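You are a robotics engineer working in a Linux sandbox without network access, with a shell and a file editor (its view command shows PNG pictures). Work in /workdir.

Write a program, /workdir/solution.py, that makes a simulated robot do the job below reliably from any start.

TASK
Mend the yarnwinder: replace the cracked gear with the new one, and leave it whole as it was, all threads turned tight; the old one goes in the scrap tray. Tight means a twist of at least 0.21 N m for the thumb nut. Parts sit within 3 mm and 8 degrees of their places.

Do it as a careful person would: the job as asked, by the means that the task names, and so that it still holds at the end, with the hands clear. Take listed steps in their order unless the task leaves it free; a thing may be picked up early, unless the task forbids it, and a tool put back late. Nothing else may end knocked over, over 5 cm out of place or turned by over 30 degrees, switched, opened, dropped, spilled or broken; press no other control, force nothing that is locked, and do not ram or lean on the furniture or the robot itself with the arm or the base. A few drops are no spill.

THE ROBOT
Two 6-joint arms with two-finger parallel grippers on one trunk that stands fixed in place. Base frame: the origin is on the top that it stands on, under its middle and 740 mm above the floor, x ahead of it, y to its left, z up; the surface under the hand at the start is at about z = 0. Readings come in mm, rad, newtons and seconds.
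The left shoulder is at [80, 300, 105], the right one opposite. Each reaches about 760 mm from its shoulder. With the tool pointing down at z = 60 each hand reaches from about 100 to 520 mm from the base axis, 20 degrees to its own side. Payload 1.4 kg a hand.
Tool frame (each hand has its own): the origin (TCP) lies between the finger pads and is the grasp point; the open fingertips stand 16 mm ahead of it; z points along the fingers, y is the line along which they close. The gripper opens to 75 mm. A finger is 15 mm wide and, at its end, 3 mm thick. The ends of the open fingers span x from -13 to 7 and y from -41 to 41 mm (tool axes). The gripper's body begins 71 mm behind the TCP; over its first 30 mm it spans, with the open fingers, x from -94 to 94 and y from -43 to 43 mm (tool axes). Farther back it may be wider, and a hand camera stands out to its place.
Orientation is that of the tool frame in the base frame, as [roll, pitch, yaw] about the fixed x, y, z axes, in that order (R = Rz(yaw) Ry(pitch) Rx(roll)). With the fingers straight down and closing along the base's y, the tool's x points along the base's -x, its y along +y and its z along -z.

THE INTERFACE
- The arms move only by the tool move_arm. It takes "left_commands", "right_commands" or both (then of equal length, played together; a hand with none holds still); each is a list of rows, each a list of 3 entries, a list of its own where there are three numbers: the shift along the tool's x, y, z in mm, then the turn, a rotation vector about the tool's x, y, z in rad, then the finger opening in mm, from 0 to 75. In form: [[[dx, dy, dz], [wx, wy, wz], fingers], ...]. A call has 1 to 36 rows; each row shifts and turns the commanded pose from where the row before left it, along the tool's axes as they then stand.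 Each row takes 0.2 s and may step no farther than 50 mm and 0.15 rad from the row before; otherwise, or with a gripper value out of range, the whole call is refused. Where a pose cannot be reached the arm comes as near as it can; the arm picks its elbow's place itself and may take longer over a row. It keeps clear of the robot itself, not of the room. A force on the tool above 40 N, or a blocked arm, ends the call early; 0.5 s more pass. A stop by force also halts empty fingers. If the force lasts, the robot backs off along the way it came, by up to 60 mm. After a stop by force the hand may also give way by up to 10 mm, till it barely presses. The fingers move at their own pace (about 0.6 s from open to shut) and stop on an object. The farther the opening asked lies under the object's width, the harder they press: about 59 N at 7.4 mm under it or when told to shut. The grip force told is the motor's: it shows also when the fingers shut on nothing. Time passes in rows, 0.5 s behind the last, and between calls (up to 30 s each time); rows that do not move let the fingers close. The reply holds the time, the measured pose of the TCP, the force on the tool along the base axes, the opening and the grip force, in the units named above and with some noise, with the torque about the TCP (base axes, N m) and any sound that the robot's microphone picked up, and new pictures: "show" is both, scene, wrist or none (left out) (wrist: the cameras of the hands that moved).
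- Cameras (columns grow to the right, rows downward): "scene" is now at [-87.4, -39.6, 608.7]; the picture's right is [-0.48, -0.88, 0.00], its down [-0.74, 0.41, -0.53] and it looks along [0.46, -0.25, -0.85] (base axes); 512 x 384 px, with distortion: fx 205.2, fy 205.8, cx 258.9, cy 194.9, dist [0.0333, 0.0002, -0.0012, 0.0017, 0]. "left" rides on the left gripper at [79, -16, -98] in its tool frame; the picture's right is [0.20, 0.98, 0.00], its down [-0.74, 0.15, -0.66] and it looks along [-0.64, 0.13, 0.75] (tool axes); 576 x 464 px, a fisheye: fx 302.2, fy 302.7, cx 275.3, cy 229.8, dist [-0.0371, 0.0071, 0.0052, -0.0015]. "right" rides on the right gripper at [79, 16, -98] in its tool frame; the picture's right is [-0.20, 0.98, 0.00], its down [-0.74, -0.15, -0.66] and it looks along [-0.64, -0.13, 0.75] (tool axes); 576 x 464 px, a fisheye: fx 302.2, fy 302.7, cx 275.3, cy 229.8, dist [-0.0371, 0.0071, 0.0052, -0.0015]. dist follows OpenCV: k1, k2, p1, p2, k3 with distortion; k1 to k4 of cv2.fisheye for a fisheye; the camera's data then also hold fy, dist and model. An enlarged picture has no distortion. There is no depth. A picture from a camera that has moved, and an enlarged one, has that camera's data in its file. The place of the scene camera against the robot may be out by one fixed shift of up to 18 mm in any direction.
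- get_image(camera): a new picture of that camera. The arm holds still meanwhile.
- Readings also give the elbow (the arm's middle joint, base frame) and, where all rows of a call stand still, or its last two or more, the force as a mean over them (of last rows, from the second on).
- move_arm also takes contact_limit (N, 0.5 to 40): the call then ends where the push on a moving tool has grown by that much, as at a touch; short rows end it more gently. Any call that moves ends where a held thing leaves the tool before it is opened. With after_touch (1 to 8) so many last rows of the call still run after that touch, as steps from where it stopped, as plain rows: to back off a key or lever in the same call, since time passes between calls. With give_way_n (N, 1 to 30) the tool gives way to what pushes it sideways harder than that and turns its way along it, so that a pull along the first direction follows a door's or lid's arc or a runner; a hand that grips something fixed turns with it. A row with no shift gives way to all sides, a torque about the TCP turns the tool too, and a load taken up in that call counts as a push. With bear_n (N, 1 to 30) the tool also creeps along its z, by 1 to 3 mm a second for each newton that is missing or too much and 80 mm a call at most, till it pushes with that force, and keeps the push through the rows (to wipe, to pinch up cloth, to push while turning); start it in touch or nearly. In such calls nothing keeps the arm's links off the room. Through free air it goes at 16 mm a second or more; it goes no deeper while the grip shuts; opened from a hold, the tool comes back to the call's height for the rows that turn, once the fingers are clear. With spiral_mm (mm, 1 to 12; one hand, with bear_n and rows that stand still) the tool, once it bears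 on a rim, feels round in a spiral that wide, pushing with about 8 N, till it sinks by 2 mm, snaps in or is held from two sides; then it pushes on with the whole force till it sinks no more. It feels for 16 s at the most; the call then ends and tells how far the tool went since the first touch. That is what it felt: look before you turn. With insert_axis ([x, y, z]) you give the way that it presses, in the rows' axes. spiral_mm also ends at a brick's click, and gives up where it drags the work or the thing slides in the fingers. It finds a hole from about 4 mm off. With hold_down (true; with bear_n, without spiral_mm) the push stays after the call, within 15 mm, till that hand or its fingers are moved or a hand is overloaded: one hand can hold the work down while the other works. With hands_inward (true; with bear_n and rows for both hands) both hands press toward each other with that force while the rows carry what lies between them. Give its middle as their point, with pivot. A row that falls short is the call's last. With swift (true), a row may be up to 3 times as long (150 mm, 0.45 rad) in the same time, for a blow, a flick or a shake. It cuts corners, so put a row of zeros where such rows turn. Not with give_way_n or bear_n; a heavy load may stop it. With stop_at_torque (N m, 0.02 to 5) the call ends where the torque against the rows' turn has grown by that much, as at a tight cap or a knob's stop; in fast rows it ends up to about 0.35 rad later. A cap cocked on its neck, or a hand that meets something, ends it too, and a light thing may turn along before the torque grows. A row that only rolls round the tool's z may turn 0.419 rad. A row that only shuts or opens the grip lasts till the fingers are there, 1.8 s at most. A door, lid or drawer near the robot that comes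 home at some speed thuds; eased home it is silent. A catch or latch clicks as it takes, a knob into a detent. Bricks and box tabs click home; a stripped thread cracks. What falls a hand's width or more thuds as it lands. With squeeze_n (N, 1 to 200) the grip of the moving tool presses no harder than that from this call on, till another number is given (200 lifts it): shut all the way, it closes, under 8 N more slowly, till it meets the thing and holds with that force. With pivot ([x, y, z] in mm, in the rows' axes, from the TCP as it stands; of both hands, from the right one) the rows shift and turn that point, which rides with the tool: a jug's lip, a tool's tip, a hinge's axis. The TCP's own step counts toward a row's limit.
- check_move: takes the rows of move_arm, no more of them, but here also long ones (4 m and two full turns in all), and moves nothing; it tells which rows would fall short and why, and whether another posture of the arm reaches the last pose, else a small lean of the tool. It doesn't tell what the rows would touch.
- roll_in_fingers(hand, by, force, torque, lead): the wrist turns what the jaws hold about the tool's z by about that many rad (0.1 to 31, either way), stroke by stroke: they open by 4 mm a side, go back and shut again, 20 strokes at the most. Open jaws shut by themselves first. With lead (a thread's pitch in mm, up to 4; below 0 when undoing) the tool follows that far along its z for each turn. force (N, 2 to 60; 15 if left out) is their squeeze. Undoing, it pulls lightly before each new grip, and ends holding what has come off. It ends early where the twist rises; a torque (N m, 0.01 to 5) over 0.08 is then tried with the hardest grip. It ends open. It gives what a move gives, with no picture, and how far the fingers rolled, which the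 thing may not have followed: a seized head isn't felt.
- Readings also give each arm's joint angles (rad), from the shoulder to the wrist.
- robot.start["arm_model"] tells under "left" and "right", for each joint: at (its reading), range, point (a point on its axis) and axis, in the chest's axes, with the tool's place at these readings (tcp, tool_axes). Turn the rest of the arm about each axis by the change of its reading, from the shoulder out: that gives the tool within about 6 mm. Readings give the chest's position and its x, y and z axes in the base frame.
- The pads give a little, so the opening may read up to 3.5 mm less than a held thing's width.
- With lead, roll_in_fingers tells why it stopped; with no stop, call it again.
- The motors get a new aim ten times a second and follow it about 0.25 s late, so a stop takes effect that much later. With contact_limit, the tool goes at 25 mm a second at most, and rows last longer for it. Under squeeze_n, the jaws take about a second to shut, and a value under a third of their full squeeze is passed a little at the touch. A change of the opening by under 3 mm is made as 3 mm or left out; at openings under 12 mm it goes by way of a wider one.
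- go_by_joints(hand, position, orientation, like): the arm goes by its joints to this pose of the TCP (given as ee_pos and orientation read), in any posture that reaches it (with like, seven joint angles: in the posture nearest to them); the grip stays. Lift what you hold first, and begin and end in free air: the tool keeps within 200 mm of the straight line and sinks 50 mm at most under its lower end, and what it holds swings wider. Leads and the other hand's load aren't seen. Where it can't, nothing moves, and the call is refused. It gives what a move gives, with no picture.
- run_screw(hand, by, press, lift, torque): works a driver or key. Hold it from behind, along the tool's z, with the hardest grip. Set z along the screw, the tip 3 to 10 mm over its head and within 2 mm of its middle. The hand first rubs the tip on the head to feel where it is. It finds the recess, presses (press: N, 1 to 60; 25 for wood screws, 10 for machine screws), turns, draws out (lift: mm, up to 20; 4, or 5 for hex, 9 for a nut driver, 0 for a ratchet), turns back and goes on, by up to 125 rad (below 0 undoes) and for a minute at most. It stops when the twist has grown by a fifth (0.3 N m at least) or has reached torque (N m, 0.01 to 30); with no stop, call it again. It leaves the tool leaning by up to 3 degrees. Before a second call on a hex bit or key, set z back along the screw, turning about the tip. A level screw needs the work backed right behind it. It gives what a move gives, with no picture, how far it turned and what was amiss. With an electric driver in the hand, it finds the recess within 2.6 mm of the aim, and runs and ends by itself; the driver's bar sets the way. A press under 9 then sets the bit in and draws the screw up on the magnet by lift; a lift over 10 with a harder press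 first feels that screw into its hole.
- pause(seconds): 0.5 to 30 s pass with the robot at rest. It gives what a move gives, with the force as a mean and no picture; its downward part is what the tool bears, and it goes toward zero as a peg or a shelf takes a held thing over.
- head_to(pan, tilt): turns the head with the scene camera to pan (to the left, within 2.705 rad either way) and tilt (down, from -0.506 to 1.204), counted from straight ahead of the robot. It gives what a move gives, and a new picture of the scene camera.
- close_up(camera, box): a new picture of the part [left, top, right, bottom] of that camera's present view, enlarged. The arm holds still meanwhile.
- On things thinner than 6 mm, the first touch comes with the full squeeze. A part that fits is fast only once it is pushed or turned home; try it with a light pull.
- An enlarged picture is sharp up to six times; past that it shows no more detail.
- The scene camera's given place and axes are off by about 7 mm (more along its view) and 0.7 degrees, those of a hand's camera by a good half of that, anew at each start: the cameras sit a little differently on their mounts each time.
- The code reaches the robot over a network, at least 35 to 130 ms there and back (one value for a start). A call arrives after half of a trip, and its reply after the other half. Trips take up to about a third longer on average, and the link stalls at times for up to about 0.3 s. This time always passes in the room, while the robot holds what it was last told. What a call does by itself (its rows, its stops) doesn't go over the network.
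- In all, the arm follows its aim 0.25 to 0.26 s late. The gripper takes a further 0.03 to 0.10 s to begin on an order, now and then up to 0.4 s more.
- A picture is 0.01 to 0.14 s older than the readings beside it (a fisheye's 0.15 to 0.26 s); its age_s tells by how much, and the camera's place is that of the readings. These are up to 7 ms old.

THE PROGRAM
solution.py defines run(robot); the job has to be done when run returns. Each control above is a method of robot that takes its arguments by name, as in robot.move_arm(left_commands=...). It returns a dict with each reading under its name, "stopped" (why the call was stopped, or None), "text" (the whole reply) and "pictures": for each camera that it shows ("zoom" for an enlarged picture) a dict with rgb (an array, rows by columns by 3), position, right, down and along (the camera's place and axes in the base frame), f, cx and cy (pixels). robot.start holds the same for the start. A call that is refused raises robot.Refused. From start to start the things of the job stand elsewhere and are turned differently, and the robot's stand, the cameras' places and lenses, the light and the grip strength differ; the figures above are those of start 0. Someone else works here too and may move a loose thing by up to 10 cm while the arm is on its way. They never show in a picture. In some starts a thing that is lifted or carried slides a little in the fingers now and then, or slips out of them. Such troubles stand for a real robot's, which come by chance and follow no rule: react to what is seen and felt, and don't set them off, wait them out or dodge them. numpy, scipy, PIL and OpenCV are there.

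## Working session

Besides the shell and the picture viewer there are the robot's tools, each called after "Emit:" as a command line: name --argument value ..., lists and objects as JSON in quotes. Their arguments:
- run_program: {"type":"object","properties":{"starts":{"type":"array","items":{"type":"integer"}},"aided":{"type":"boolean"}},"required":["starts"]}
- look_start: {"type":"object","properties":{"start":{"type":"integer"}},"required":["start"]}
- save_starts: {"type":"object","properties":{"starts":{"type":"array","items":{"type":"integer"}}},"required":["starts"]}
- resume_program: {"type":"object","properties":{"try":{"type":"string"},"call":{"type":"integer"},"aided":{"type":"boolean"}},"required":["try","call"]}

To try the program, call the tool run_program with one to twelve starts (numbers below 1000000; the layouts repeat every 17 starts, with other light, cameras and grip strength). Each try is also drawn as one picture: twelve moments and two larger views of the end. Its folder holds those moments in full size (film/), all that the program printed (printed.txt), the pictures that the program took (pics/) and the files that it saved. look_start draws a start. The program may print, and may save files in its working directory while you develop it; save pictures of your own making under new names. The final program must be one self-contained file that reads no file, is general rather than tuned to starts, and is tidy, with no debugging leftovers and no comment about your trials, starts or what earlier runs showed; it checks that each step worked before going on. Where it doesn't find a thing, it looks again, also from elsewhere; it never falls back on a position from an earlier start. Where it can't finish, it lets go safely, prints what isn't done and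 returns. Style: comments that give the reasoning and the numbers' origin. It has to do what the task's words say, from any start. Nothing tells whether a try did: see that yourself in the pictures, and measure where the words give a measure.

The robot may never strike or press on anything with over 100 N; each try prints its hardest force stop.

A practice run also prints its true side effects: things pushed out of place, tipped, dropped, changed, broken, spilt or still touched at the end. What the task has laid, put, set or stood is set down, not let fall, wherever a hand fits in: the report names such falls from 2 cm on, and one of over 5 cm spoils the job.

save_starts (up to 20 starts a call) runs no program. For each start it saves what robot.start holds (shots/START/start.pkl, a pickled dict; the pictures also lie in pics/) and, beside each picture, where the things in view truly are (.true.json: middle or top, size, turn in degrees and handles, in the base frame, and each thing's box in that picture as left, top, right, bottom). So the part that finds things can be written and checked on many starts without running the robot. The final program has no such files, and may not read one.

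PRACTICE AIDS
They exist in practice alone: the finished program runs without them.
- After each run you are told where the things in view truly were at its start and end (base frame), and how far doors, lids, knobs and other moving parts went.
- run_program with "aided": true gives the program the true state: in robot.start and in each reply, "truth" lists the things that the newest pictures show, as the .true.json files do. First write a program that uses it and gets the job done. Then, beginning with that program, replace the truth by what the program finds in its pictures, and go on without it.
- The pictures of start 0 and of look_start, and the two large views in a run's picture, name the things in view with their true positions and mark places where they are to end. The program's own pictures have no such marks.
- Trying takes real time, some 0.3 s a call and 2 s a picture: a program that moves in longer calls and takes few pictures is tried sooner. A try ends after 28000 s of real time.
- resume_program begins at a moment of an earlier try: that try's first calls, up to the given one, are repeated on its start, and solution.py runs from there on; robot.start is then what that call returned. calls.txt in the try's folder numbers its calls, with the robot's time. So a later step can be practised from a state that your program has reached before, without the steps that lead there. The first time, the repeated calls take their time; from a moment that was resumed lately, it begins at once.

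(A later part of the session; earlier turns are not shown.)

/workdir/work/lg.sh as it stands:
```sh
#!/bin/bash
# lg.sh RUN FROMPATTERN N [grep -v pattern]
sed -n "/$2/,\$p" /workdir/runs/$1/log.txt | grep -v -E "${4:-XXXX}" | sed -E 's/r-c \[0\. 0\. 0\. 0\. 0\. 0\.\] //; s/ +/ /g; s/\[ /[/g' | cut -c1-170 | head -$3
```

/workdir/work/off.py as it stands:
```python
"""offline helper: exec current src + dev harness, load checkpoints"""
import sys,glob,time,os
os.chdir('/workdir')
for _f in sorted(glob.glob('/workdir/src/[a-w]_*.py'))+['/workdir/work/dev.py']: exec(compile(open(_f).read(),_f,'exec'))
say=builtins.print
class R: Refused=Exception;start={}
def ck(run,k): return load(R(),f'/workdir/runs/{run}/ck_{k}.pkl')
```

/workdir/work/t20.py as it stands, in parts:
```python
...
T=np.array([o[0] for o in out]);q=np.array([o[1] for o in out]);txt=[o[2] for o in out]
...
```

Emit:
run_program --starts '[24,54,55,56,57,59,60,61,62,63,64,65]' --aided true

```text
start 24: the program ran to its end; ended at 232 s after 81 calls; force stops 0; side effects: none; picture: runs/034_start24/film.png
truly, at the start (base frame, mm): new gear middle [165.0, 120.0, 32.0], turned -33.0 degrees; double gear middle [220.0, -130.0, 38.0], turned -90.0 degrees; bridge bar middle [220.0, -130.0, 62.0], turned -90.0 degrees; crank middle [203.0, -78.0, 91.0], turned -90.0 degrees; yarn cone middle [220.0, -175.0, 112.0], turned -90.0 degrees; thumb nut middle [220.0, -5.0, 74.0], turned -90.0 degrees; thumb nut middle [220.0, -255.0, 74.0], turned -90.0 degrees; axle cap middle [220.0, -78.0, 93.0], turned -90.0 degrees; cracked gear middle [220.0, -78.0, 52.0], turned -90.0 degrees; scrap top [260.0, -500.0, 4.0], turned -90.0 degrees; scrap tray middle [260.0, -500.0, 14.0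], turned -90.0 degrees; leaflet middle [451.0, -28.0, 133.0], turned -101.0 degrees
truly, at the end (base frame, mm): new gear middle [165.0, 120.0, 32.0], turned -33.0 degrees; double gear middle [220.0, -130.0, 38.0], turned -90.0 degrees; bridge bar middle [220.0, -130.0, 62.0], turned -90.0 degrees; crank middle [203.0, -78.0, 91.0], turned -90.0 degrees; yarn cone middle [220.0, -175.0, 112.0], turned -90.0 degrees; thumb nut middle [220.0, -5.0, 74.0], turned -90.0 degrees; thumb nut middle [220.0, -255.0, 74.0], turned -90.0 degrees; axle cap middle [220.0, -78.0, 93.0], turned -90.0 degrees; cracked gear middle [220.0, -78.0, 52.0], turned -90.0 degrees; scrap top [260.0, -500.0, 4.0], turned -90.0 degrees; scrap tray middle [260.0, -500.0, 14.0], turned -90.0 degrees
#24 Setback: the right camera does not show the winder.
#29 Setback: the right camera does not show the winder.
#34 Setback: the right camera does not show the winder.
#39 Setback: the right camera does not show the winder.
#44 Setback: the right camera does not show the winder.
#49 Setback: the right camera does not show the winder.
#54 Setback: the right camera does not show the winder.
#59 Setback: the right camera does not show the winder.
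#64 Setback: the right camera does not show the winder.
#69 Setback: the right camera does not show the winder.
#74 Setback: the right camera does not show the winder.
#79 Setback: the right camera does not show the winder.
#79 Giving up, as a step has failed 12 times. Not done: everything.

start 54: the program ran to its end; ended at 1085 s after 604 calls; force stops 0; side effects: none; picture: runs/034_start54/film.png
truly, at the start (base frame, mm): new gear middle [360.0, 94.0, 32.0], turned -80.0 degrees; double gear middle [320.0, -180.0, 38.0], turned -90.0 degrees; bridge bar middle [320.0, -180.0, 62.0], turned -90.0 degrees; crank middle [303.0, -128.0, 91.0], turned -90.0 degrees; yarn cone middle [320.0, -226.0, 112.0], turned -89.0 degrees; thumb nut middle [320.0, -55.0, 74.0], turned -90.0 degrees; thumb nut middle [320.0, -305.0, 74.0], turned -90.0 degrees; axle cap middle [320.0, -128.0, 93.0], turned -90.0 degrees; cracked gear middle [320.0, -128.0, 52.0], turned -90.0 degrees; scrap top [360.0, -550.0, 4.0], turned -90.0 degrees; scrap tray middle [360.0, -550.0, 14.0], turned -90.0 degrees; leaflet middle [599.0, -55.0, 133.0], turned -99.0 degrees
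truly, at the end (base frame, mm): new gear middle [320.0, -128.0, 52.0], turned -94.0 degrees; double gear middle [320.0, -180.0, 38.0], turned -108.0 degrees; cone pinion middle [320.0, -225.0, 52.0], turned -61.0 degrees; bridge bar middle [319.0, -181.0, 61.0], turned -90.0 degrees; crank middle [302.0, -127.0, 91.0], turned -92.0 degrees; yarn cone middle [319.0, -225.0, 112.0], turned -61.0 degrees; thumb nut middle [320.0, -55.0, 74.0], turned -86.0 degrees; thumb nut middle [320.0, -305.0, 75.0], turned -47.0 degrees; axle cap middle [320.0, -128.0, 93.0], turned -120.0 degrees; cracked gear middle [366.0, -551.0, 36.0], turned -152.0 degrees; scrap top [360.0, -550.0, 4.0], turned -90.0 degrees; scrap tray middle [360.0, -550.0, 14.0], turned -90.0 degrees
#601 The yarnwinder is mended.

start 55: the program ran to its end; ended at 1203 s after 700 calls; force stops 0; side effects: none; picture: runs/034_start55/film.png
truly, at the start (base frame, mm): new gear middle [317.0, 194.0, 32.0], turned -115.0 degrees; double gear middle [320.0, -30.0, 38.0], turned -90.0 degrees; bridge bar middle [320.0, -30.0, 62.0], turned -90.0 degrees; crank middle [303.0, 22.0, 91.0], turned -90.0 degrees; yarn cone middle [320.0, -75.0, 112.0], turned -90.0 degrees; thumb nut middle [320.0, 95.0, 74.0], turned -90.0 degrees; thumb nut middle [320.0, -155.0, 74.0], turned -90.0 degrees; axle cap middle [320.0, 22.0, 93.0], turned -90.0 degrees; cracked gear middle [320.0, 22.0, 52.0], turned -90.0 degrees; scrap top [360.0, -400.0, 4.0], turned -90.0 degrees; scrap tray middle [360.0, -400.0, 14.0], turned -90.0 degrees; leaflet middle [535.0, -52.0, 133.0], turned -81.0 degrees
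truly, at the end (base frame, mm): new gear middle [320.0, 22.0, 52.0], turned -146.0 degrees; double gear middle [320.0, -30.0, 38.0], turned -179.0 degrees; cone pinion middle [320.0, -76.0, 52.0], turned -120.0 degrees; bridge bar middle [319.0, -30.0, 61.0], turned -90.0 degrees; crank middle [303.0, 22.0, 91.0], turned -89.0 degrees; yarn cone middle [320.0, -76.0, 112.0], turned -115.0 degrees; thumb nut middle [320.0, 95.0, 74.0], turned -58.0 degrees; thumb nut middle [320.0, -155.0, 74.0], turned -36.0 degrees; axle cap middle [320.0, 22.0, 93.0], turned 30.0 degrees; cracked gear middle [363.0, -400.0, 36.0], turned -148.0 degrees; scrap top [360.0, -400.0, 4.0], turned -90.0 degrees; scrap tray middle [360.0, -400.0, 14.0], turned -90.0 degrees
#300 Setback: the double gear is not where it was.
#697 The yarnwinder is mended.

start 56: the program ran to its end; ended at 1187 s after 721 calls; force stops 0; side effects: none; picture: runs/034_start56/film.png
truly, at the start (base frame, mm): new gear middle [411.0, 258.0, 32.0], turned 11.0 degrees; double gear middle [320.0, 20.0, 38.0], turned -90.0 degrees; bridge bar middle [320.0, 20.0, 62.0], turned -90.0 degrees; crank middle [303.0, 72.0, 91.0], turned -90.0 degrees; yarn cone middle [320.0, -25.0, 112.0], turned -90.0 degrees; thumb nut middle [320.0, 145.0, 74.0], turned -90.0 degrees; thumb nut middle [320.0, -105.0, 74.0], turned -90.0 degrees; axle cap middle [320.0, 72.0, 93.0], turned -90.0 degrees; cracked gear middle [320.0, 72.0, 52.0], turned -90.0 degrees; scrap top [360.0, -350.0, 4.0], turned -90.0 degrees; scrap tray middle [360.0, -350.0, 14.0], turned -90.0 degrees; leaflet middle [570.0, -36.0, 133.0], turned -100.0 degrees
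truly, at the end (base frame, mm): new gear middle [320.0, 72.0, 52.0], turned -31.0 degrees; double gear middle [320.0, 20.0, 38.0], turned 97.0 degrees; cone pinion middle [320.0, -25.0, 52.0], turned 179.0 degrees; bridge bar middle [320.0, 19.0, 61.0], turned -90.0 degrees; crank middle [303.0, 71.0, 91.0], turned -88.0 degrees; yarn cone middle [320.0, -25.0, 112.0], turned -121.0 degrees; thumb nut middle [320.0, 145.0, 74.0], turned -59.0 degrees; thumb nut middle [320.0, -105.0, 75.0], turned 0.0 degrees; axle cap middle [320.0, 72.0, 93.0], turned 60.0 degrees; cracked gear middle [365.0, -351.0, 36.0], turned -121.0 degrees; scrap top [360.0, -350.0, 4.0], turned -90.0 degrees; scrap tray middle [360.0, -350.0, 14.0], turned -90.0 degrees
#283 Setback: the scrap tray is not where it was.
#719 The yarnwinder is mended.

start 57: the program ran to its end; ended at 1146 s after 694 calls; force stops 0; side effects: none; picture: runs/034_start57/film.png
truly, at the start (base frame, mm): new gear middle [214.0, 111.0, 32.0], turned 25.0 degrees; double gear middle [320.0, -179.0, 38.0], turned -86.0 degrees; bridge bar middle [320.0, -180.0, 62.0], turned -90.0 degrees; crank middle [303.0, -128.0, 91.0], turned -90.0 degrees; yarn cone middle [320.0, -225.0, 112.0], turned -103.0 degrees; thumb nut middle [320.0, -55.0, 74.0], turned -90.0 degrees; thumb nut middle [320.0, -305.0, 74.0], turned -90.0 degrees; axle cap middle [320.0, -128.0, 93.0], turned -90.0 degrees; cracked gear middle [320.0, -128.0, 52.0], turned -90.0 degrees; scrap top [360.0, -550.0, 4.0], turned -90.0 degrees; leaflet middle [509.0, -99.0, 133.0], turned -80.0 degrees; scrap tray middle [360.0, -550.0, 14.0], turned -90.0 degrees
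truly, at the end (base frame, mm): new gear middle [320.0, -128.0, 52.0], turned -27.0 degrees; double gear middle [320.0, -180.0, 38.0], turned -105.0 degrees; bridge bar middle [320.0, -180.0, 61.0], turned -90.0 degrees; crank middle [303.0, -128.0, 91.0], turned -89.0 degrees; yarn cone middle [320.0, -225.0, 112.0], turned -136.0 degrees; thumb nut middle [320.0, -55.0, 74.0], turned -87.0 degrees; thumb nut middle [320.0, -305.0, 74.0], turned -91.0 degrees; axle cap middle [320.0, -128.0, 93.0], turned -88.0 degrees; cracked gear middle [363.0, -551.0, 36.0], turned -150.0 degrees; scrap tray middle [360.0, -550.0, 14.0], turned -90.0 degrees
#691 The yarnwinder is mended.

start 59: the program ran to its end; ended at 1112 s after 649 calls; force stops 0; side effects: none; picture: runs/034_start59/film.png
truly, at the start (base frame, mm): new gear middle [325.0, 143.0, 32.0], turned -140.0 degrees; double gear middle [320.0, -130.0, 38.0], turned -90.0 degrees; bridge bar middle [320.0, -130.0, 62.0], turned -90.0 degrees; crank middle [303.0, -78.0, 91.0], turned -90.0 degrees; yarn cone middle [320.0, -175.0, 112.0], turned -90.0 degrees; thumb nut middle [320.0, -5.0, 74.0], turned -90.0 degrees; thumb nut middle [320.0, -255.0, 74.0], turned -90.0 degrees; axle cap middle [320.0, -78.0, 93.0], turned -90.0 degrees; cracked gear middle [320.0, -78.0, 52.0], turned -90.0 degrees; scrap top [360.0, -500.0, 4.0], turned -90.0 degrees; scrap tray middle [360.0, -500.0, 14.0], turned -90.0 degrees; leaflet middle [604.0, -22.0, 133.0], turned -99.0 degrees
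truly, at the end (base frame, mm): new gear middle [320.0, -78.0, 52.0], turned -154.0 degrees; double gear middle [320.0, -130.0, 38.0], turned -35.0 degrees; bridge bar middle [319.0, -131.0, 61.0], turned -90.0 degrees; crank middle [302.0, -77.0, 91.0], turned -92.0 degrees; yarn cone middle [319.0, -175.0, 112.0], turned -88.0 degrees; thumb nut middle [320.0, -5.0, 74.0], turned -171.0 degrees; thumb nut middle [320.0, -255.0, 74.0], turned -71.0 degrees; axle cap middle [320.0, -78.0, 93.0], turned -120.0 degrees; cracked gear middle [362.0, -499.0, 36.0], turned 179.0 degrees; scrap top [360.0, -500.0, 4.0], turned -90.0 degrees; scrap tray middle [360.0, -500.0, 14.0], turned -90.0 degrees
#275 moved
#646 The yarnwinder is mended.

start 60: the program ran to its end; ended at 1472 s after 883 calls; force stops 0; side effects: none; picture: runs/034_start60/film.png
truly, at the start (base frame, mm): new gear middle [193.0, 217.0, 32.0], turned 48.0 degrees; double gear middle [320.0, -80.0, 38.0], turned -90.0 degrees; bridge bar middle [320.0, -80.0, 62.0], turned -90.0 degrees; crank middle [303.0, -28.0, 91.0], turned -90.0 degrees; yarn cone middle [320.0, -125.0, 112.0], turned -90.0 degrees; thumb nut middle [320.0, 45.0, 74.0], turned -90.0 degrees; thumb nut middle [320.0, -205.0, 74.0], turned -90.0 degrees; axle cap middle [320.0, -28.0, 93.0], turned -90.0 degrees; cracked gear middle [320.0, -28.0, 52.0], turned -90.0 degrees; scrap top [360.0, -450.0, 4.0], turned -90.0 degrees; scrap tray middle [360.0, -450.0, 14.0], turned -90.0 degrees; leaflet middle [587.0, -1.0, 133.0], turned -94.0 degrees
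truly, at the end (base frame, mm): new gear middle [320.0, -28.0, 52.0], turned 25.0 degrees; double gear middle [320.0, -80.0, 38.0], turned -108.0 degrees; cone pinion middle [320.0, -126.0, 52.0], turned -61.0 degrees; bridge bar middle [320.0, -81.0, 61.0], turned -90.0 degrees; crank middle [303.0, -28.0, 91.0], turned -92.0 degrees; yarn cone middle [320.0, -126.0, 112.0], turned -67.0 degrees; thumb nut middle [320.0, 45.0, 74.0], turned -86.0 degrees; thumb nut middle [320.0, -205.0, 75.0], turned -80.0 degrees; axle cap middle [320.0, -28.0, 93.0], turned -89.0 degrees; cracked gear middle [364.0, -455.0, 36.0], turned -150.0 degrees; scrap top [360.0, -450.0, 4.0], turned -90.0 degrees; scrap tray middle [360.0, -450.0, 14.0], turned -90.0 degrees
#104 Setback: the crank slipped out of the fingers.
#290 Setback: the crank could not be stood up in one go.
#740 Setback: the crank slipped out of the fingers.
#880 The yarnwinder is mended.

start 61: the program ran to its end; ended at 3181 s after 2028 calls; force stops 0; side effects: none; picture: runs/034_start61/film.png
truly, at the start (base frame, mm): new gear middle [91.0, -135.0, 32.0], turned -50.0 degrees; double gear middle [220.0, -130.0, 38.0], turned -90.0 degrees; bridge bar middle [220.0, -130.0, 62.0], turned -90.0 degrees; crank middle [203.0, -78.0, 91.0], turned -90.0 degrees; yarn cone middle [220.0, -175.0, 112.0], turned -90.0 degrees; thumb nut middle [220.0, -5.0, 74.0], turned -90.0 degrees; thumb nut middle [220.0, -255.0, 74.0], turned -90.0 degrees; axle cap middle [220.0, -78.0, 93.0], turned -90.0 degrees; cracked gear middle [220.0, -78.0, 52.0], turned -90.0 degrees; scrap top [260.0, -500.0, 4.0], turned -90.0 degrees; leaflet middle [411.0, -104.0, 133.0], turned -88.0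 degrees; scrap tray middle [260.0, -500.0, 14.0], turned -90.0 degrees
truly, at the end (base frame, mm): 
#357 Setback: the bridge bar did not stay where it was set.
#384 Setback: the bridge bar had to be drawn into the open.
#832 Setback: the axle cap is not where it was.
#882 Setback: the axle cap slipped out of the fingers.
#998 Setback: the axle cap does not go down to its seat.
#1113 Setback: the axle cap does not go down to its seat.
#1221 Setback: the axle cap does not go down to its seat.
#1333 Setback: the axle cap does not go down to its seat.
#1442 Setback: the axle cap does not go down to its seat.
#1556 Setback: the axle cap does not go down to its seat.
#1667 Setback: the axle cap does not go down to its seat.
#1783 Setback: the axle cap does not go down to its seat.
#1900 Setback: the axle cap does not go down to its seat.
#2016 Setback: the axle cap does not go down to its seat.
#2016 Giving up, as a step has failed 12 times. Not done: put on the axle cap; put on the yarn cone; turn the crank to where it pointed.

start 62: the program ran to its end; ended at 984 s after 593 calls; force stops 0; side effects: none; picture: runs/034_start62/film.png
truly, at the start (base frame, mm): new gear middle [238.0, 146.0, 32.0], turned -118.0 degrees; double gear middle [220.0, -80.0, 38.0], turned -90.0 degrees; bridge bar middle [220.0, -80.0, 62.0], turned -90.0 degrees; crank middle [203.0, -28.0, 91.0], turned -90.0 degrees; yarn cone middle [220.0, -125.0, 112.0], turned -90.0 degrees; thumb nut middle [220.0, 45.0, 74.0], turned -90.0 degrees; thumb nut middle [220.0, -205.0, 74.0], turned -90.0 degrees; axle cap middle [220.0, -28.0, 93.0], turned -90.0 degrees; cracked gear middle [220.0, -28.0, 52.0], turned -90.0 degrees; scrap top [260.0, -450.0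, 4.0], turned -90.0 degrees; scrap tray middle [260.0, -450.0, 14.0], turned -90.0 degrees; leaflet middle [495.0, -39.0, 133.0], turned -102.0 degrees
truly, at the end (base frame, mm): new gear middle [238.0, 146.0, 32.0], turned -118.0 degrees; double gear middle [133.0, -488.0, 18.0], turned 90.0 degrees; cone pinion middle [220.0, -125.0, 52.0], turned -90.0 degrees; bridge bar middle [326.0, 25.0, 6.0], turned -90.0 degrees; crank middle [141.0, 147.0, 22.0], turned -90.0 degrees; yarn cone middle [95.0, -130.0, 43.0], turned -120.0 degrees; thumb nut middle [289.0, 215.0, 8.0], turned -44.0 degrees; thumb nut middle [275.0, -287.0, 8.0], turned -9.0 degrees; axle cap middle [120.0, 99.0, 8.0], turned -149.0 degrees; cracked gear middle [220.0, -28.0, 52.0], turned -84.0 degrees; scrap top [260.0, -450.0, 4.0], turned -90.0 degrees; scrap tray middle [260.0, -450.0, 14.0], turned -90.0 degrees
#125 Setback: the scrap tray is nowhere to be seen.
#443 Setback: there is no clear way for the right hand.
#502 Setback: the cracked gear slipped out of the fingers.
#511 Setback: the cracked gear is not where it was.
#519 Setback: the cracked gear is not where it was.
#527 Setback: the cracked gear is not where it was.
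#535 Setback: the cracked gear is not where it was.
#543 Setback: the cracked gear is not where it was.
#551 Setback: the cracked gear is not where it was.
#559 Setback: the cracked gear is not where it was.
#567 Setback: the cracked gear is not where it was.
#575 Setback: the cracked gear is not where it was.
#583 Setback: the cracked gear is not where it was.
#591 Setback: the cracked gear is not where it was.
#591 Giving up, as a step has failed 12 times. Not done: scrap the cracked gear; put on the new gear; put on the double gear; put on the bridge bar; put on the right nut; put on the left nut; put on the crank; put on the axle cap; put on the yarn cone; turn the crank to where it pointed.

start 63: the program ran to its end; ended at 1103 s after 646 calls; force stops 0; side effects: none; picture: runs/034_start63/film.png
truly, at the start (base frame, mm): new gear middle [282.0, -3.0, 32.0], turned 10.0 degrees; double gear middle [320.0, -230.0, 38.0], turned -90.0 degrees; bridge bar middle [320.0, -230.0, 62.0], turned -90.0 degrees; crank middle [303.0, -178.0, 91.0], turned -90.0 degrees; yarn cone middle [320.0, -275.0, 112.0], turned -90.0 degrees; thumb nut middle [320.0, -105.0, 74.0], turned -90.0 degrees; thumb nut middle [320.0, -355.0, 74.0], turned -90.0 degrees; axle cap middle [320.0, -178.0, 93.0], turned -90.0 degrees; cracked gear middle [320.0, -178.0, 52.0], turned -90.0 degrees; scrap top [360.0, -600.0, 4.0], turned -90.0 degrees; leaflet middle [565.0, -285.0, 133.0], turned -91.0 degrees; scrap tray middle [360.0, -600.0, 14.0], turned -90.0 degrees
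truly, at the end (base frame, mm): new gear middle [320.0, -178.0, 52.0], turned -33.0 degrees; double gear middle [320.0, -230.0, 38.0], turned -53.0 degrees; cone pinion middle [320.0, -276.0, 52.0], turned -156.0 degrees; bridge bar middle [320.0, -231.0, 61.0], turned -90.0 degrees; crank middle [303.0, -178.0, 91.0], turned -91.0 degrees; yarn cone middle [320.0, -276.0, 112.0], turned -92.0 degrees; thumb nut middle [320.0, -105.0, 74.0], turned -55.0 degrees; thumb nut middle [320.0, -355.0, 74.0], turned -95.0 degrees; axle cap middle [320.0, -178.0, 93.0], turned -91.0 degrees; cracked gear middle [361.0, -603.0, 36.0], turned -150.0 degrees; scrap top [360.0, -600.0, 4.0], turned -90.0 degrees; scrap tray middle [360.0, -600.0, 14.0], turned -90.0 degrees; leaflet middle [565.0, -285.0, 133.0], turned -91.0 degrees
#339 Setback: the bridge bar is not where it was.
#644 The yarnwinder is mended.

start 64: the program ran to its end; ended at 1176 s after 612 calls; force stops 0; side effects: none; picture: runs/034_start64/film.png
truly, at the start (base frame, mm): new gear middle [126.0, 46.0, 32.0], turned -71.0 degrees; double gear middle [270.0, -130.0, 38.0], turned -90.0 degrees; bridge bar middle [270.0, -130.0, 62.0], turned -90.0 degrees; crank middle [253.0, -78.0, 91.0], turned -90.0 degrees; yarn cone middle [270.0, -175.0, 112.0], turned -90.0 degrees; thumb nut middle [270.0, -5.0, 74.0], turned -90.0 degrees; thumb nut middle [270.0, -255.0, 74.0], turned -90.0 degrees; axle cap middle [270.0, -78.0, 93.0], turned -90.0 degrees; cracked gear middle [270.0, -78.0, 52.0], turned -90.0 degrees; scrap top [310.0, -500.0, 4.0], turned -90.0 degrees; leaflet middle [456.0, -144.0, 133.0], turned -98.0 degrees; scrap tray middle [310.0, -500.0, 14.0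], turned -90.0 degrees
truly, at the end (base frame, mm): new gear middle [270.0, -78.0, 52.0], turned -151.0 degrees; double gear middle [270.0, -130.0, 38.0], turned -46.0 degrees; cone pinion middle [270.0, -175.0, 52.0], turned 176.0 degrees; bridge bar middle [269.0, -129.0, 61.0], turned -90.0 degrees; crank middle [253.0, -77.0, 91.0], turned -91.0 degrees; yarn cone middle [270.0, -175.0, 112.0], turned -64.0 degrees; thumb nut middle [270.0, -5.0, 74.0], turned -56.0 degrees; thumb nut middle [270.0, -255.0, 74.0], turned -86.0 degrees; axle cap middle [270.0, -78.0, 93.0], turned -89.0 degrees; cracked gear middle [314.0, -504.0, 36.0], turned 180.0 degrees; scrap top [310.0, -500.0, 4.0], turned -90.0 degrees; scrap tray middle [310.0, -500.0, 14.0], turned -90.0 degrees; leaflet middle [456.0, -144.0, 133.0], turned -98.0 degrees
#610 The yarnwinder is mended.

start 65: the program ran to its end; ended at 438 s after 225 calls; force stops 0; side effects: none; picture: runs/034_start65/film.png
truly, at the start (base frame, mm): new gear middle [234.0, 170.0, 32.0], turned 84.0 degrees; double gear middle [270.0, -130.0, 38.0], turned -90.0 degrees; bridge bar middle [270.0, -130.0, 62.0], turned -90.0 degrees; crank middle [253.0, -78.0, 91.0], turned -90.0 degrees; yarn cone middle [270.0, -175.0, 112.0], turned -90.0 degrees; thumb nut middle [270.0, -5.0, 74.0], turned -90.0 degrees; thumb nut middle [270.0, -255.0, 74.0], turned -90.0 degrees; axle cap middle [270.0, -78.0, 93.0], turned -90.0 degrees; cracked gear middle [270.0, -78.0, 52.0], turned -90.0 degrees; scrap top [310.0, -500.0, 4.0], turned -90.0 degrees; leaflet middle [485.0, -81.0, 133.0], turned -86.0 degrees; scrap tray middle [310.0, -500.0, 14.0], turned -90.0 degrees
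truly, at the end (base frame, mm): 
#194 Setback: the right nut slipped out of the fingers.
#213 Setback: no hand can reach the right nut where it lies.
#214 Setback: no hand can reach the right nut where it lies.
#215 Setback: no hand can reach the right nut where it lies.
#216 Setback: no hand can reach the right nut where it lies.
#217 Setback: no hand can reach the right nut where it lies.
#218 Setback: no hand can reach the right nut where it lies.
#219 Setback: no hand can reach the right nut where it lies.
#220 Setback: no hand can reach the right nut where it lies.
#221 Setback: no hand can reach the right nut where it lies.
#222 Setback: no hand can reach the right nut where it lies.
#223 Setback: no hand can reach the right nut where it lies.
#223 Giving up, as a step has failed 12 times. Not done: take off the right nut; take off the bridge bar; take off the double gear; scrap the cracked gear; put on the new gear; put on the double gear; put on the bridge bar; put on the right nut; put on the left nut; put on the crank; put on the axle cap; put on the yarn cone; turn the crank to where it pointed.
```

```bash
cd /workdir; work/lg.sh 034_start24 "=====" 34; echo; grep -n -A45 "#500\|#49[6-9] " runs/034_start62/log.txt | grep -v "^--" | sed -E 's/r-c \[[^]]*\]//; s/ +/ /g; s/\[ /[/g' | cut -c1-150 | head -60
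```

```text
===== 0 survey
 fit1 BASE+CONE+CAP+CRANK+NUT+NUT+BAR q0.88 len1732 [4.6 -8.7 -12.9 -0.1 0.4 0.6]
winder error [-14.36 -8.28 0. 0. 0. 0.58]
 travel #4 t6 l [201.5 469.5 155. ] yaw 51 lean 10 r-c [0.5 0.9 -0.1 0.2 0.1 0.2] F [2. 3. 2.] Mz 0.07 w 75.0
 travel #5 t9 r [197.9 -466.2 155.3] yaw -50 lean 10 r-c [-1. 0.5 0.1 0. 0.2 -0.1] F [-2. 3. -2.] Mz 0.0 w 75.0
 fit2 BASE+CONE+BAR q0.91 len1278 [-0.1 0.1 -0.6 -0.1 -0.2 -0. ]
 fit3 BASE+CONE+BAR q0.90 len1332 [4.5 -3.3 1.2 0.1 -0.2 0. ]
 fit4 BASE+CONE+BAR q0.93 len1349 [5.2 -3.7 -0.8 0.1 0.2 -0. ]
 fit5 BASE+CONE+BAR q0.83 len1080 [4.3 15.6 -2.3 -0.3 -0. -0. ]
 fit6 finger+finger q0.97 len328 [-2.8 -4.1 1.8 0. 0.1 0.1]
 travel #21 t32 l [190.4 -47.6 169.9] yaw -91 lean 21 r-c [-1.4 -0.6 1.4 -0.3 -0.2 0.1] F [-2. 5. -3.] Mz 0.09 w 75.0
 fit7 BASE+CONE+CAP+NUT+NUT+BAR q0.78 len569 [0.8 -7.9 10.6 -5.8 1.3 -1.8]
 fit8 finger+finger q0.93 len319 [-4.3 0.2 2.7 -0.2 0.1 0. ]
PRINT Setback: the right camera does not show the winder.
 TROUBLE #24 t32 l [189.6 -38.6 160.2] yaw -90 lean 15 r-c [-1.4 -0.6 1.4 -0.3 -0.2 0.1] F [-2. 5. -3.] Mz 0.09 w 75.0
== checkpoint t24 call 24 t 32.4
 travel #26 t42 l [203.4 465.2 156.7] yaw 49 lean 10 r-c [1.2 -0.9 0.6 -0.1 0. -0.5] F [-2. -3. -3.] Mz -0.05 w 75.0
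 travel #27 t43 r [199.2 -467.3 155. ] yaw -50 lean 10 r-c [-0.5 0. -0.1 -0. 0.1 -0. ] F [1. -1. 2.] Mz -0.01 w 75.0
 travel #28 t50 l [199.1 -45.5 165.2] yaw -91 lean 20 r-c [2.2 0.2 -0.5 0.1 -0. 0.4] F [-2. 5. -3.] Mz 0.06 w 75.0
 fit9 BASE+BAR q0.96 len354 [0.1 -0.3 -0.5 0.1 -0. -0. ]
PRINT Setback: the right camera does not show the winder.
 TROUBLE #29 t50 l [199. -45.3 165.7] yaw -91 lean 20 r-c [2.2 0.2 -0.5 0.1 -0. 0.4] F [-2. 5. -3.] Mz 0.06 w 75.0
== checkpoint t29 call 29 t 50.5
 travel #31 t60 l [202.8 465.9 155.9] yaw 49 lean 10 r-c [1. -0.6 0.3 -0. 0.1 -0.5] F [-2. -3. -3.] Mz -0.08 w 75.0
 travel #32 t61 r [199.5 -466.9 154.6] yaw -50 lean 10 r-c [-0.3 0.2 -0.2 -0. 0.1 -0. ] F [-1. 1. -1.] Mz 0.06 w 75.0
 travel #33 t68 l [200.2 -45.3 164.8] yaw -91 lean 20 r-c [2.7 0.2 -0.6 -0.1 -0.1 0.4] F [-2. 5. -3.] Mz 0.07 w 75.0
 fit10 BASE+BAR q0.95 len341 [0.2 -0.3 0.2 0.1 0. 0.1]
PRINT Setback: the right camera does not show the winder.
 TROUBLE #34 t68 l [200. -45.1 164.7] yaw -91 lean 20 r-c [2.7 0.2 -0.6 -0.1 -0.1 0.4] F [-2. 5. -3.] Mz 0.07 w 75.0
== checkpoint t34 call 34 t 68.1
 travel #36 t77 l [203.5 466. 157.7] yaw 49 lean 10 r-c [1.3 -0.6 1. 0. 0.2 -0.6] F [-2. -3. -2.] Mz -0.07 w 75.0
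 travel #37 t79 r [201.7 -469.1 155.6] yaw -50 lean 10 r-c [0.5 -0.7 0.2 0. 0. -0. ] F [-2. 2. -2.] Mz 0.01 w 75.0
 travel #38 t86 l [201. -45.2 164.9] yaw -91 lean 20 r-c [3. 0.3 -0.6 -0. -0.2 0.4] F [-2. 5. -3.] Mz 0.05 w 75.0
 fit11 BASE+BAR q0.95 len347 [0.3 0. 0.3 -0. -0. -0. ]

482: #496 cracked gear NOT at [202.8 -18.2 20. ] est-true [0. -1. 0.] yaw 0.0/0 tilt 0.0/0
483- fit234 BASE q0.93 len320 [-0.3 0.2 -0.3 0. 0. 0.1]
484- fit235 OLD_GEAR q0.75 len238 [0. 0.4 0.1 0.1 0. 0.5]
485: #499 cracked gear at [202.8 -17.8 20.1] est-true [0. -0.6 0.1] yaw 0.5/0 tilt 0.1/0
486: reach_for #500 t877 r [202.1 -19.5 65.2] yaw 60 lean 10 F [-0. -0. 2.] Mz -0.06 w 39.7
487- close_on #501 t879 r [202.5 -20.3 64.1] yaw 60 lean 10 F [0. 1. 2.] Mz 0.02 w 23.2
488- [502 move_arm] stopped in row 8 (right hand): the held thing left the tool; the commanded pose is now the measured one
489-PRINT Setback: the cracked gear slipped out of the fingers.
490- TROUBLE #502 t881 r [204.8 -16.6 102.1] yaw 60 lean 11 F [1. 0. -0.] Mz 0.02 w 17.4
491- LOST cracked gear at [206. -14. 58.]
492-== checkpoint t502 call 502 t 880.9
493- travel #505 t888 r [166.8 -76.5 163. ] yaw 63 lean 10 F [2. 3. 2.] Mz -0.04 w 74.8
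494- fit236 BASE q0.86 len455 [-0.4 -0.1 0.5 0.2 0.2 0.1]
495- fit237 OLD_GEAR q0.69 len215 [0.2 0.1 -1.2 0.4 -0.1 5.7]
496- #507 cracked gear at [203. -18.2 18.8] est-true [0.2 -0.2 -1.2] yaw 6.2/6 tilt 0.4/0
497- FOUND cracked gear [203. -18.2 18.8] est-true [0.2 -0.2 -1.2] yaw 6.2/6 tilt 0.4/0
498- travel #509 t892 r [200.2 -22.2 146.6] yaw 66 lean 10 F [-2. -2. -1.] Mz -0.02 w 74.8
499- fit238 BASE q0.95 len266 [1.1 -0.5 0.3 -0.1 0. -0.3]
500- fit239 OLD_GEAR q0.50 len90 [0.8 1.1 -1.4 0.5 0. -0. ]
501- #510 cracked gear NOT at [203. -18.2 18.8] est-true [0.2 -0.2 -1.2] yaw 6.2/6 tilt 0.4/0
502- fit240 BASE q0.95 len266 [0.2 -0. 0.1 -0.1 0.1 -0.1]
503- fit241 OLD_GEAR q0.51 len93 [0.5 0.7 -0.6 0.5 0.3 0. ]
504- #511 cracked gear NOT at [203. -18.2 18.8] est-true [0.2 -0.2 -1.2] yaw 6.2/6 tilt 0.4/0
505-PRINT Setback: the cracked gear is not where it was.
506- TROUBLE #511 t892 r [199.1 -21.6 146.5] yaw 66 lean 10 F [-2. -2. -1.] Mz -0.02 w 74.8
507- LOST cracked gear at [203. -18. 19.]
508-== checkpoint t511 call 511 t 891.5
509- travel #513 t896 r [166.8 -74.8 162.8] yaw 64 lean 11 F [2. 2. 2.] Mz 0.03 w 74.8
510- fit242 BASE q0.86 len466 [0.2 -0.2 0.1 0.2 0.1 0. ]
511- fit243 OLD_GEAR q0.65 len200 [0.1 -0.1 -0.9 0.4 -0.2 0. ]
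512- #515 cracked gear at [202.9 -18.3 19.1] est-true [0. -0.3 -0.9] yaw 6.2/6 tilt 0.4/0
513- FOUND cracked gear [202.9 -18.3 19.1] est-true [0. -0.3 -0.9] yaw 6.2/6 tilt 0.4/0
514- travel #517 t900 r [199.5 -23. 146.7] yaw 66 lean 10 F [-3. -3. -1.] Mz -0.06 w 74.8
515- fit244 BASE q0.93 len260 [0.5 -0.3 0.1 0. 0.1 -0.1]
516- fit245 OLD_GEAR q0.50 len82 [-0.6 0.8 -0.5 5.6 0.8 -0.4]
517- #518 cracked gear NOT at [202.9 -18.3 19.1] est-true [0. -0.3 -0.9] yaw 6.2/6 tilt 0.4/0
518- fit246 BASE q0.94 len264 [0.3 -0.1 0. 0. 0.1 -0. ]
519- fit247 OLD_GEAR q0.44 len82 [-1. 0.2 1.9 8.2 2.7 0.9]
520- #519 cracked gear NOT at [202.9 -18.3 19.1] est-true [0. -0.3 -0.9] yaw 6.2/6 tilt 0.4/0
521-PRINT Setback: the cracked gear is not where it was.
522- TROUBLE #519 t900 r [199.1 -22.7 146.7] yaw 66 lean 10 F [-3. -3. -1.] Mz -0.06 w 74.8
523- LOST cracked gear at [203. -18. 19.]
524-== checkpoint t519 call 519 t 900.0
525- travel #521 t904 r [165.9 -74. 162.5] yaw 64 lean 11 F [2. 3. 2.] Mz 0.04 w 74.8
526- fit248 BASE q0.82 len446 [0.3 -0.5 0.5 0. -0. -0.1]
527- fit249 OLD_GEAR q0.65 len199 [0.2 0.1 -1.1 0.2 -0.1 0.1]
528- #523 cracked gear at [203. -18.1 18.9] est-true [0.2 -0. -1.1] yaw 6.3/6 tilt 0.2/0
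529- FOUND cracked gear [203. -18.1 18.9] est-true [0.2 -0. -1.1] yaw 6.3/6 tilt 0.2/0
530- travel #525 t908 r [201.3 -22.4 147.1] yaw 66 lean 10 F [-3. -4. -3.] Mz -0.04 w 74.8
531- fit250 BASE q0.96 len268 [0.3 -0.1 0.4 0. -0. -0.2]
```

```bash
cd /workdir; cat >> work/t20.py <<'E'
for z0,z1 in ((0,60),(60,110),(110,200)):
    k=(T[:,2,3]>z0)&(T[:,2,3]<=z1);m=rt-100-35*np.abs(q[:,5])
    say(z0,'ok',np.sort(m[k&ok])[:14].round(),'bad',np.sort(m[k&bad])[::-1][:12].round(),'anybody',(k&body).sum(),k.sum())
E
python3 work/t20.py | tail -3; for r in 026_start24 034_start61 034_start62; do grep -m6 "travel" runs/$r/log.txt | cut -c1-70; done; sed -n '/===== 0/,/===== 1 /p' runs/034_start62/log.txt | grep -E "TRAY|spot|PRINT" | sed -E 's/ +/ /g' | cut -c1-110 | head -50; grep "checkpoint 0" runs/034_start62/log.txt
```

```text
0 ok [-28. -23. -18. -17. -15. -13. -11. -10.  -7.  -6.  -6.  -6.  -5.  -5.] bad [51. 45. 41. 36. 30. 22. 17. 16.  7.  7.  4. -9.] anybody 134 547
60 ok [-45. -29. -27. -26. -22. -22. -22. -21. -20. -15. -13. -12. -11. -10.] bad [  1. -15. -19. -20. -22. -26. -28.] anybody 28 219
110 ok [-41. -26. -24. -18. -18. -14.  -9.  -9.  -5.  -4.  -1.  -1.   1.   1.] bad [-39.] anybody 1 134
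   travel     #4 t6 l [201.1 469.1 155.2] yaw 50 lean 10 r-c [0.3 0.8 
   travel     #5 t9 r [ 197.4 -466.1  155. ] yaw -50 lean 10 r-c [-1.2
   travel     #21 t32 l [191.2 -47.1 169.4] yaw -91 lean 21 r-c [-1.  
   travel     #25 t40 l [203.1 464.5 157.3] yaw 49 lean 10 r-c [ 1.1 -
   travel     #26 t44 r [ 118.6 -175.1  164.5] yaw 29 lean 19 r-c [-1.
   travel     #38 t55 r [ 201.5 -464.6  154.6] yaw -49 lean 10 r-c [ 0
   travel     #4 t6 l [199.8 466.  154.8] yaw 51 lean 10 r-c [-0.1 -0.
   travel     #5 t10 r [ 197.8 -466.6  154.6] yaw -51 lean 10 r-c [-0.
   travel     #12 t21 l [175.3 -29.1 162.5] yaw -69 lean 20 r-c [-1.2 
   travel     #16 t27 l [203.4 463.9 154.3] yaw 49 lean 9 r-c [ 1.3 -1
   travel     #17 t32 r [ 136.5 -161.8  164.5] yaw 29 lean 20 r-c [-1.
   travel     #24 t41 r [ 199.7 -465.9  155.2] yaw -50 lean 10 r-c [-0
   travel     #4 t6 l [198.1 466.5 155.2] yaw 51 lean 10 r-c [-0.8 -0.
   travel     #5 t10 r [ 198.5 -466.8  154.6] yaw -51 lean 10 r-c [-0.
   travel     #21 t32 l [170.1  -6.8 183.8] yaw -68 lean 11 r-c [ 0.1 
   travel     #25 t38 l [199.4 465.9 156.6] yaw 49 lean 10 r-c [-0.3 -
   travel     #26 t43 r [ 122.5 -125.   166.6] yaw 39 lean 19 r-c [-0.
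   travel     #34 t54 r [ 199.7 -463.4  154.4] yaw -50 lean 10 r-c [-0
 #28 spot new gear by scene: False [202.8 -18.2 20. ] est-true [ -18. -174. 20.] yaw 0.0/-28 tilt 0.0/0
 #30 spot new gear by right: True [219.7 155.8 0. ] est-true [-0.9 0. 0. ] yaw 2.2/-28 tilt 0.0/0
 #31 spot scrap tray by scene: False [202.8 -70.2 0. ] est-true [-40. 370. 0.] yaw 0.0/0 tilt 0.0/0
 #32 spot scrap tray by right: False [202.8 -70.2 0. ] est-true [-40. 370. 0.] yaw 0.0/0 tilt 0.0/0
 #33 spot scrap tray by left: False [202.8 -70.2 0. ] est-true [-40. 370. 0.] yaw 0.0/0 tilt 0.0/0
 #35 spot scrap tray by scene: False [202.8 -70.2 0. ] est-true [-40. 370. 0.] yaw 0.0/0 tilt 0.0/0
 fit15 TRAY q0.69 len366 [ 3.7 -6.3 -5.4 0.9 1. -0.8]
 fit16 TRAY q0.25 len137 [ 15.2 -13.1 3. 2.8 0.3 -1.5]
 fit17 TRAY q0.25 len139 [-27.4 -8.7 0.3 0.9 -2.9 13.3]
 fit18 TRAY q0.43 len220 [-16.2 3.3 3.7 0.1 -0.1 14.3]
 fit19 TRAY q0.06 len33 [ 5.5 -2.5 0.2 0.1 0.4 1.7]
 fit20 TRAY q0.06 len33 [-4.7 -2.5 2.2 2.1 -0.4 -0.8]
 #42 spot scrap tray by right: False [202.8 -70.2 0. ] est-true [-40. 370. 0.] yaw 0.0/0 tilt 0.0/0
 fit22 TRAY q0.77 len195 [-34.7 -22.4 -0.2 -1. -0.3 0.8]
 fit23 TRAY q0.79 len198 [-44.8 -12.6 -0.6 -0.5 -0.2 1.2]
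 fit24 TRAY q0.80 len199 [-49. -13.4 0. -0.2 -0.5 -28.2]
 fit25 TRAY q0.23 len78 [-19.4 -16. 0. 0.2 -0.3 -27.3]
 fit26 TRAY q0.15 len50 [-19.4 8.4 0. -0.3 0.3 -6.2]
 fit27 TRAY q0.21 len60 [-32.5 5.7 -0.1 0. 0.5 8.1]
 #51 spot scrap tray by scene: False [202.8 -70.2 0. ] est-true [-40. 370. 0.] yaw 0.0/0 tilt 0.0/0
 fit29 TRAY q0.82 len224 [-30.3 21.2 -0.1 0.8 1. -43.3]
 fit30 TRAY q0.11 len42 [ 26.4 -10.6 0.3 -0.8 0.1 -13.1]
 fit31 TRAY q0.82 len223 [-36.3 -19.2 -0.3 0.5 0.2 -28.4]
 fit32 TRAY q0.14 len37 [16.1 7.7 -0.3 0.6 0.3 0.1]
 fit33 TRAY q0.33 len96 [-24.2 17.7 -0.3 3. 1.8 1.6]
 fit34 TRAY q0.81 len219 [-24.7 15.1 -0.6 0.9 1.5 15.4]
 #60 spot scrap tray by scene: False [202.8 -70.2 0. ] est-true [-40. 370. 0.] yaw 0.0/0 tilt 0.0/0
 #63 spot scrap tray by scene: False [202.8 -70.2 0. ] est-true [-40. 370. 0.] yaw 0.0/0 tilt 0.0/0
 #66 spot scrap tray by scene: False [202.8 -70.2 0. ] est-true [-40. 370. 0.] yaw 0.0/0 tilt 0.0/0
 #69 spot scrap tray by scene: False [202.8 -70.2 0. ] est-true [-40. 370. 0.] yaw 0.0/0 tilt 0.0/0
 fit39 TRAY q0.74 len186 [-35.3 -22.2 -0.1 -0.8 -0.2 1.1]
 fit40 TRAY q0.76 len186 [-45.6 -12.5 -0.2 -0.6 -0. 1.2]
 fit41 TRAY q0.15 len48 [-13.5 25.2 -0.4 0.3 0. -8.3]
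 fit42 TRAY q0.17 len52 [-25.6 22.5 -0.3 0.2 0.3 0.9]
 fit43 TRAY q0.78 len196 [-60.6 -6.8 -0.1 -0.2 0.3 -29. ]
 fit44 TRAY q0.07 len38 [ 51.8 -12.5 0.1 0.8 -0.3 -5.3]
 #78 spot scrap tray by scene: False [202.8 -70.2 0. ] est-true [-40. 370. 0.] yaw 0.0/0 tilt 0.0/0
 fit46 TRAY q0.13 len41 [-26.2 -7.8 -3.4 -0.4 -0.4 -6. ]
 fit47 TRAY q0.15 len54 [-14.3 -8.8 1.7 1.4 -3. -20.9]
 fit48 TRAY q0.17 len64 [-18.2 -1.9 6.9 1.4 -1.8 11.4]
 fit49 TRAY q0.56 len175 [-36.6 21.2 -1.6 1.8 0.8 13.9]
 fit50 TRAY q0.24 len75 [-23.5 0.5 -10.2 1.6 -1.3 2.4]
 fit51 TRAY q0.19 len76 [ 3.3 14. -4.9 0.9 -2.9 -26.1]
 #86 spot scrap tray by right: False [202.8 -70.2 0. ] est-true [-40. 370. 0.] yaw 0.0/0 tilt 0.0/0
 #89 spot scrap tray by left: False [202.8 -70.2 0. ] est-true [-40. 370. 0.] yaw 0.0/0 tilt 0.0/0
 #92 spot scrap tray by right: False [202.8 -70.2 0. ] est-true [-40. 370. 0.] yaw 0.0/0 tilt 0.0/0
 #95 spot scrap tray by left: False [202.8 -70.2 0. ] est-true [-40. 370. 0.] yaw 0.0/0 tilt 0.0/0
 #97 spot scrap tray by left: False [202.8 -70.2 0. ] est-true [-40. 370. 0.] yaw 0.0/0 tilt 0.0/0
 fit57 TRAY q0.24 len79 [ 4.4 19.2 -1.7 -0.7 0.6 -0.5]
 fit58 TRAY q0.49 len160 [ -2.7 23. -10.5 -0.6 0.2 -0.6]
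== checkpoint 00 call 230 t 320.9
== checkpoint 01 call 251 t 352.1
== checkpoint 02 call 272 t 381.3
== checkpoint 03 call 292 t 414.8
== checkpoint 04 call 343 t 559.1
== checkpoint 05 call 432 t 770.2
== checkpoint 06 call 459 t 822.9
== checkpoint 07 call 486 t 860.4
```

```bash
cd /workdir; sed -n '/#97 spot/,/===== 1 /p' runs/034_start62/log.txt | grep -E "TRAY q0.[5-9]|spot|PRINT|travel" | sed -E 's/r-c.*//; s/est-true.*//; s/ +/ /g' | cut -c1-110 | tail -42; cd work; python3 fv.py 034_start62:15w 034_start62:239w 034_start62:237
```

```text
 fit97 TRAY q0.80 len228 [-36.2 -18.9 0. 0.7 0.3 -28.4]
 fit100 TRAY q0.80 len229 [-25.7 14.6 -0.4 2.4 0.9 16. ]
 fit101 TRAY q0.79 len229 [-29.8 19.7 -0.5 0.7 2.3 -44. ]
 #168 spot scrap tray by scene: False [202.8 -70.2 0. ] 
 #171 spot scrap tray by scene: False [202.8 -70.2 0. ] 
 #174 spot scrap tray by scene: False [202.8 -70.2 0. ] 
 #177 spot scrap tray by scene: False [202.8 -70.2 0. ] 
 fit107 TRAY q0.81 len210 [-36.4 -21.5 -0.1 0.5 0.5 1.3]
 fit108 TRAY q0.79 len204 [-46.6 -12.3 0.2 -0.2 -0.2 0.5]
 fit109 TRAY q0.72 len185 [-37. 38.3 0.3 -0.8 2.2 14.9]
 fit110 TRAY q0.72 len183 [-44. 26.1 0.1 -0.8 1.3 15.3]
 #186 spot scrap tray by scene: False [202.8 -70.2 0. ] 
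 travel #187 t241 r [ 110.2 -124.2 143.6] yaw 18 lean 9 
 fit116 TRAY q0.73 len213 [-24.2 35.8 -3.7 -1. 1.7 12.3]
 fit117 TRAY q0.66 len201 [-23.1 27.8 1.5 3.5 2.4 11.9]
 fit118 TRAY q0.50 len158 [-30.3 -3.9 -14.3 3.7 -0.3 -9.5]
 #194 spot scrap tray by right: False [202.8 -70.2 0. ] 
 travel #195 t249 r [ 200.6 -463.7 155. ] yaw -50 lean 10 
 travel #196 t254 l [151.2 147.7 151.5] yaw -57 lean 1 
 #203 spot scrap tray by left: False [202.8 -70.2 0. ] 
 travel #204 t262 l [200. 466.3 153. ] yaw 49 lean 9 
 travel #205 t266 r [ 353.4 -112.4 142.2] yaw 7 lean 10 
 #206 spot scrap tray by right: False [202.8 -70.2 0. ] 
 travel #207 t273 r [ 199.7 -468.6 157.3] yaw -50 lean 10 
 travel #208 t280 l [296.2 -90.5 144.9] yaw -118 lean 40 
 #209 spot scrap tray by left: False [202.8 -70.2 0. ] 
 travel #210 t286 l [356.3 133.2 142.3] yaw -29 lean 11 
 #211 spot scrap tray by left: False [202.8 -70.2 0. ] 
 travel #212 t291 l [198.2 468.1 156.6] yaw 51 lean 10 
 travel #213 t294 r [ 350.5 -317.1 144.5] yaw -5 lean 10 
 #216 spot scrap tray by right: False [202.8 -70.2 0. ] 
 travel #217 t303 r [193.1 166.1 143.3] yaw 99 lean 31 
 #218 spot scrap tray by right: False [202.8 -70.2 0. ]
 travel #219 t311 r [ 202.9 -468.5 157.6] yaw -50 lean 10 
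 travel #220 t314 l [347.9 316. 144. ] yaw 5 lean 10 
 #221 spot scrap tray by left: False [202.8 -70.2 0. ] 
 travel #222 t319 l [202.4 468.4 154.8] yaw 50 lean 10 
 travel #223 t321 r [ 158.3 -484.2 143.4] yaw -63 lean 10 
 fit136 TRAY q0.65 len345 [10.1 3.7 -6.4 1.1 1.9 -1. ]
 fit138 TRAY q0.65 len342 [ 8.2 -0.2 -6.9 0.8 -0. -30.4]
 fit141 TRAY q0.67 len354 [ 1.5 5.8 -9. 1.1 -0. 14.2]
 #230 spot scrap tray by right: True [ 257.2 -444.1 0. ] 
```

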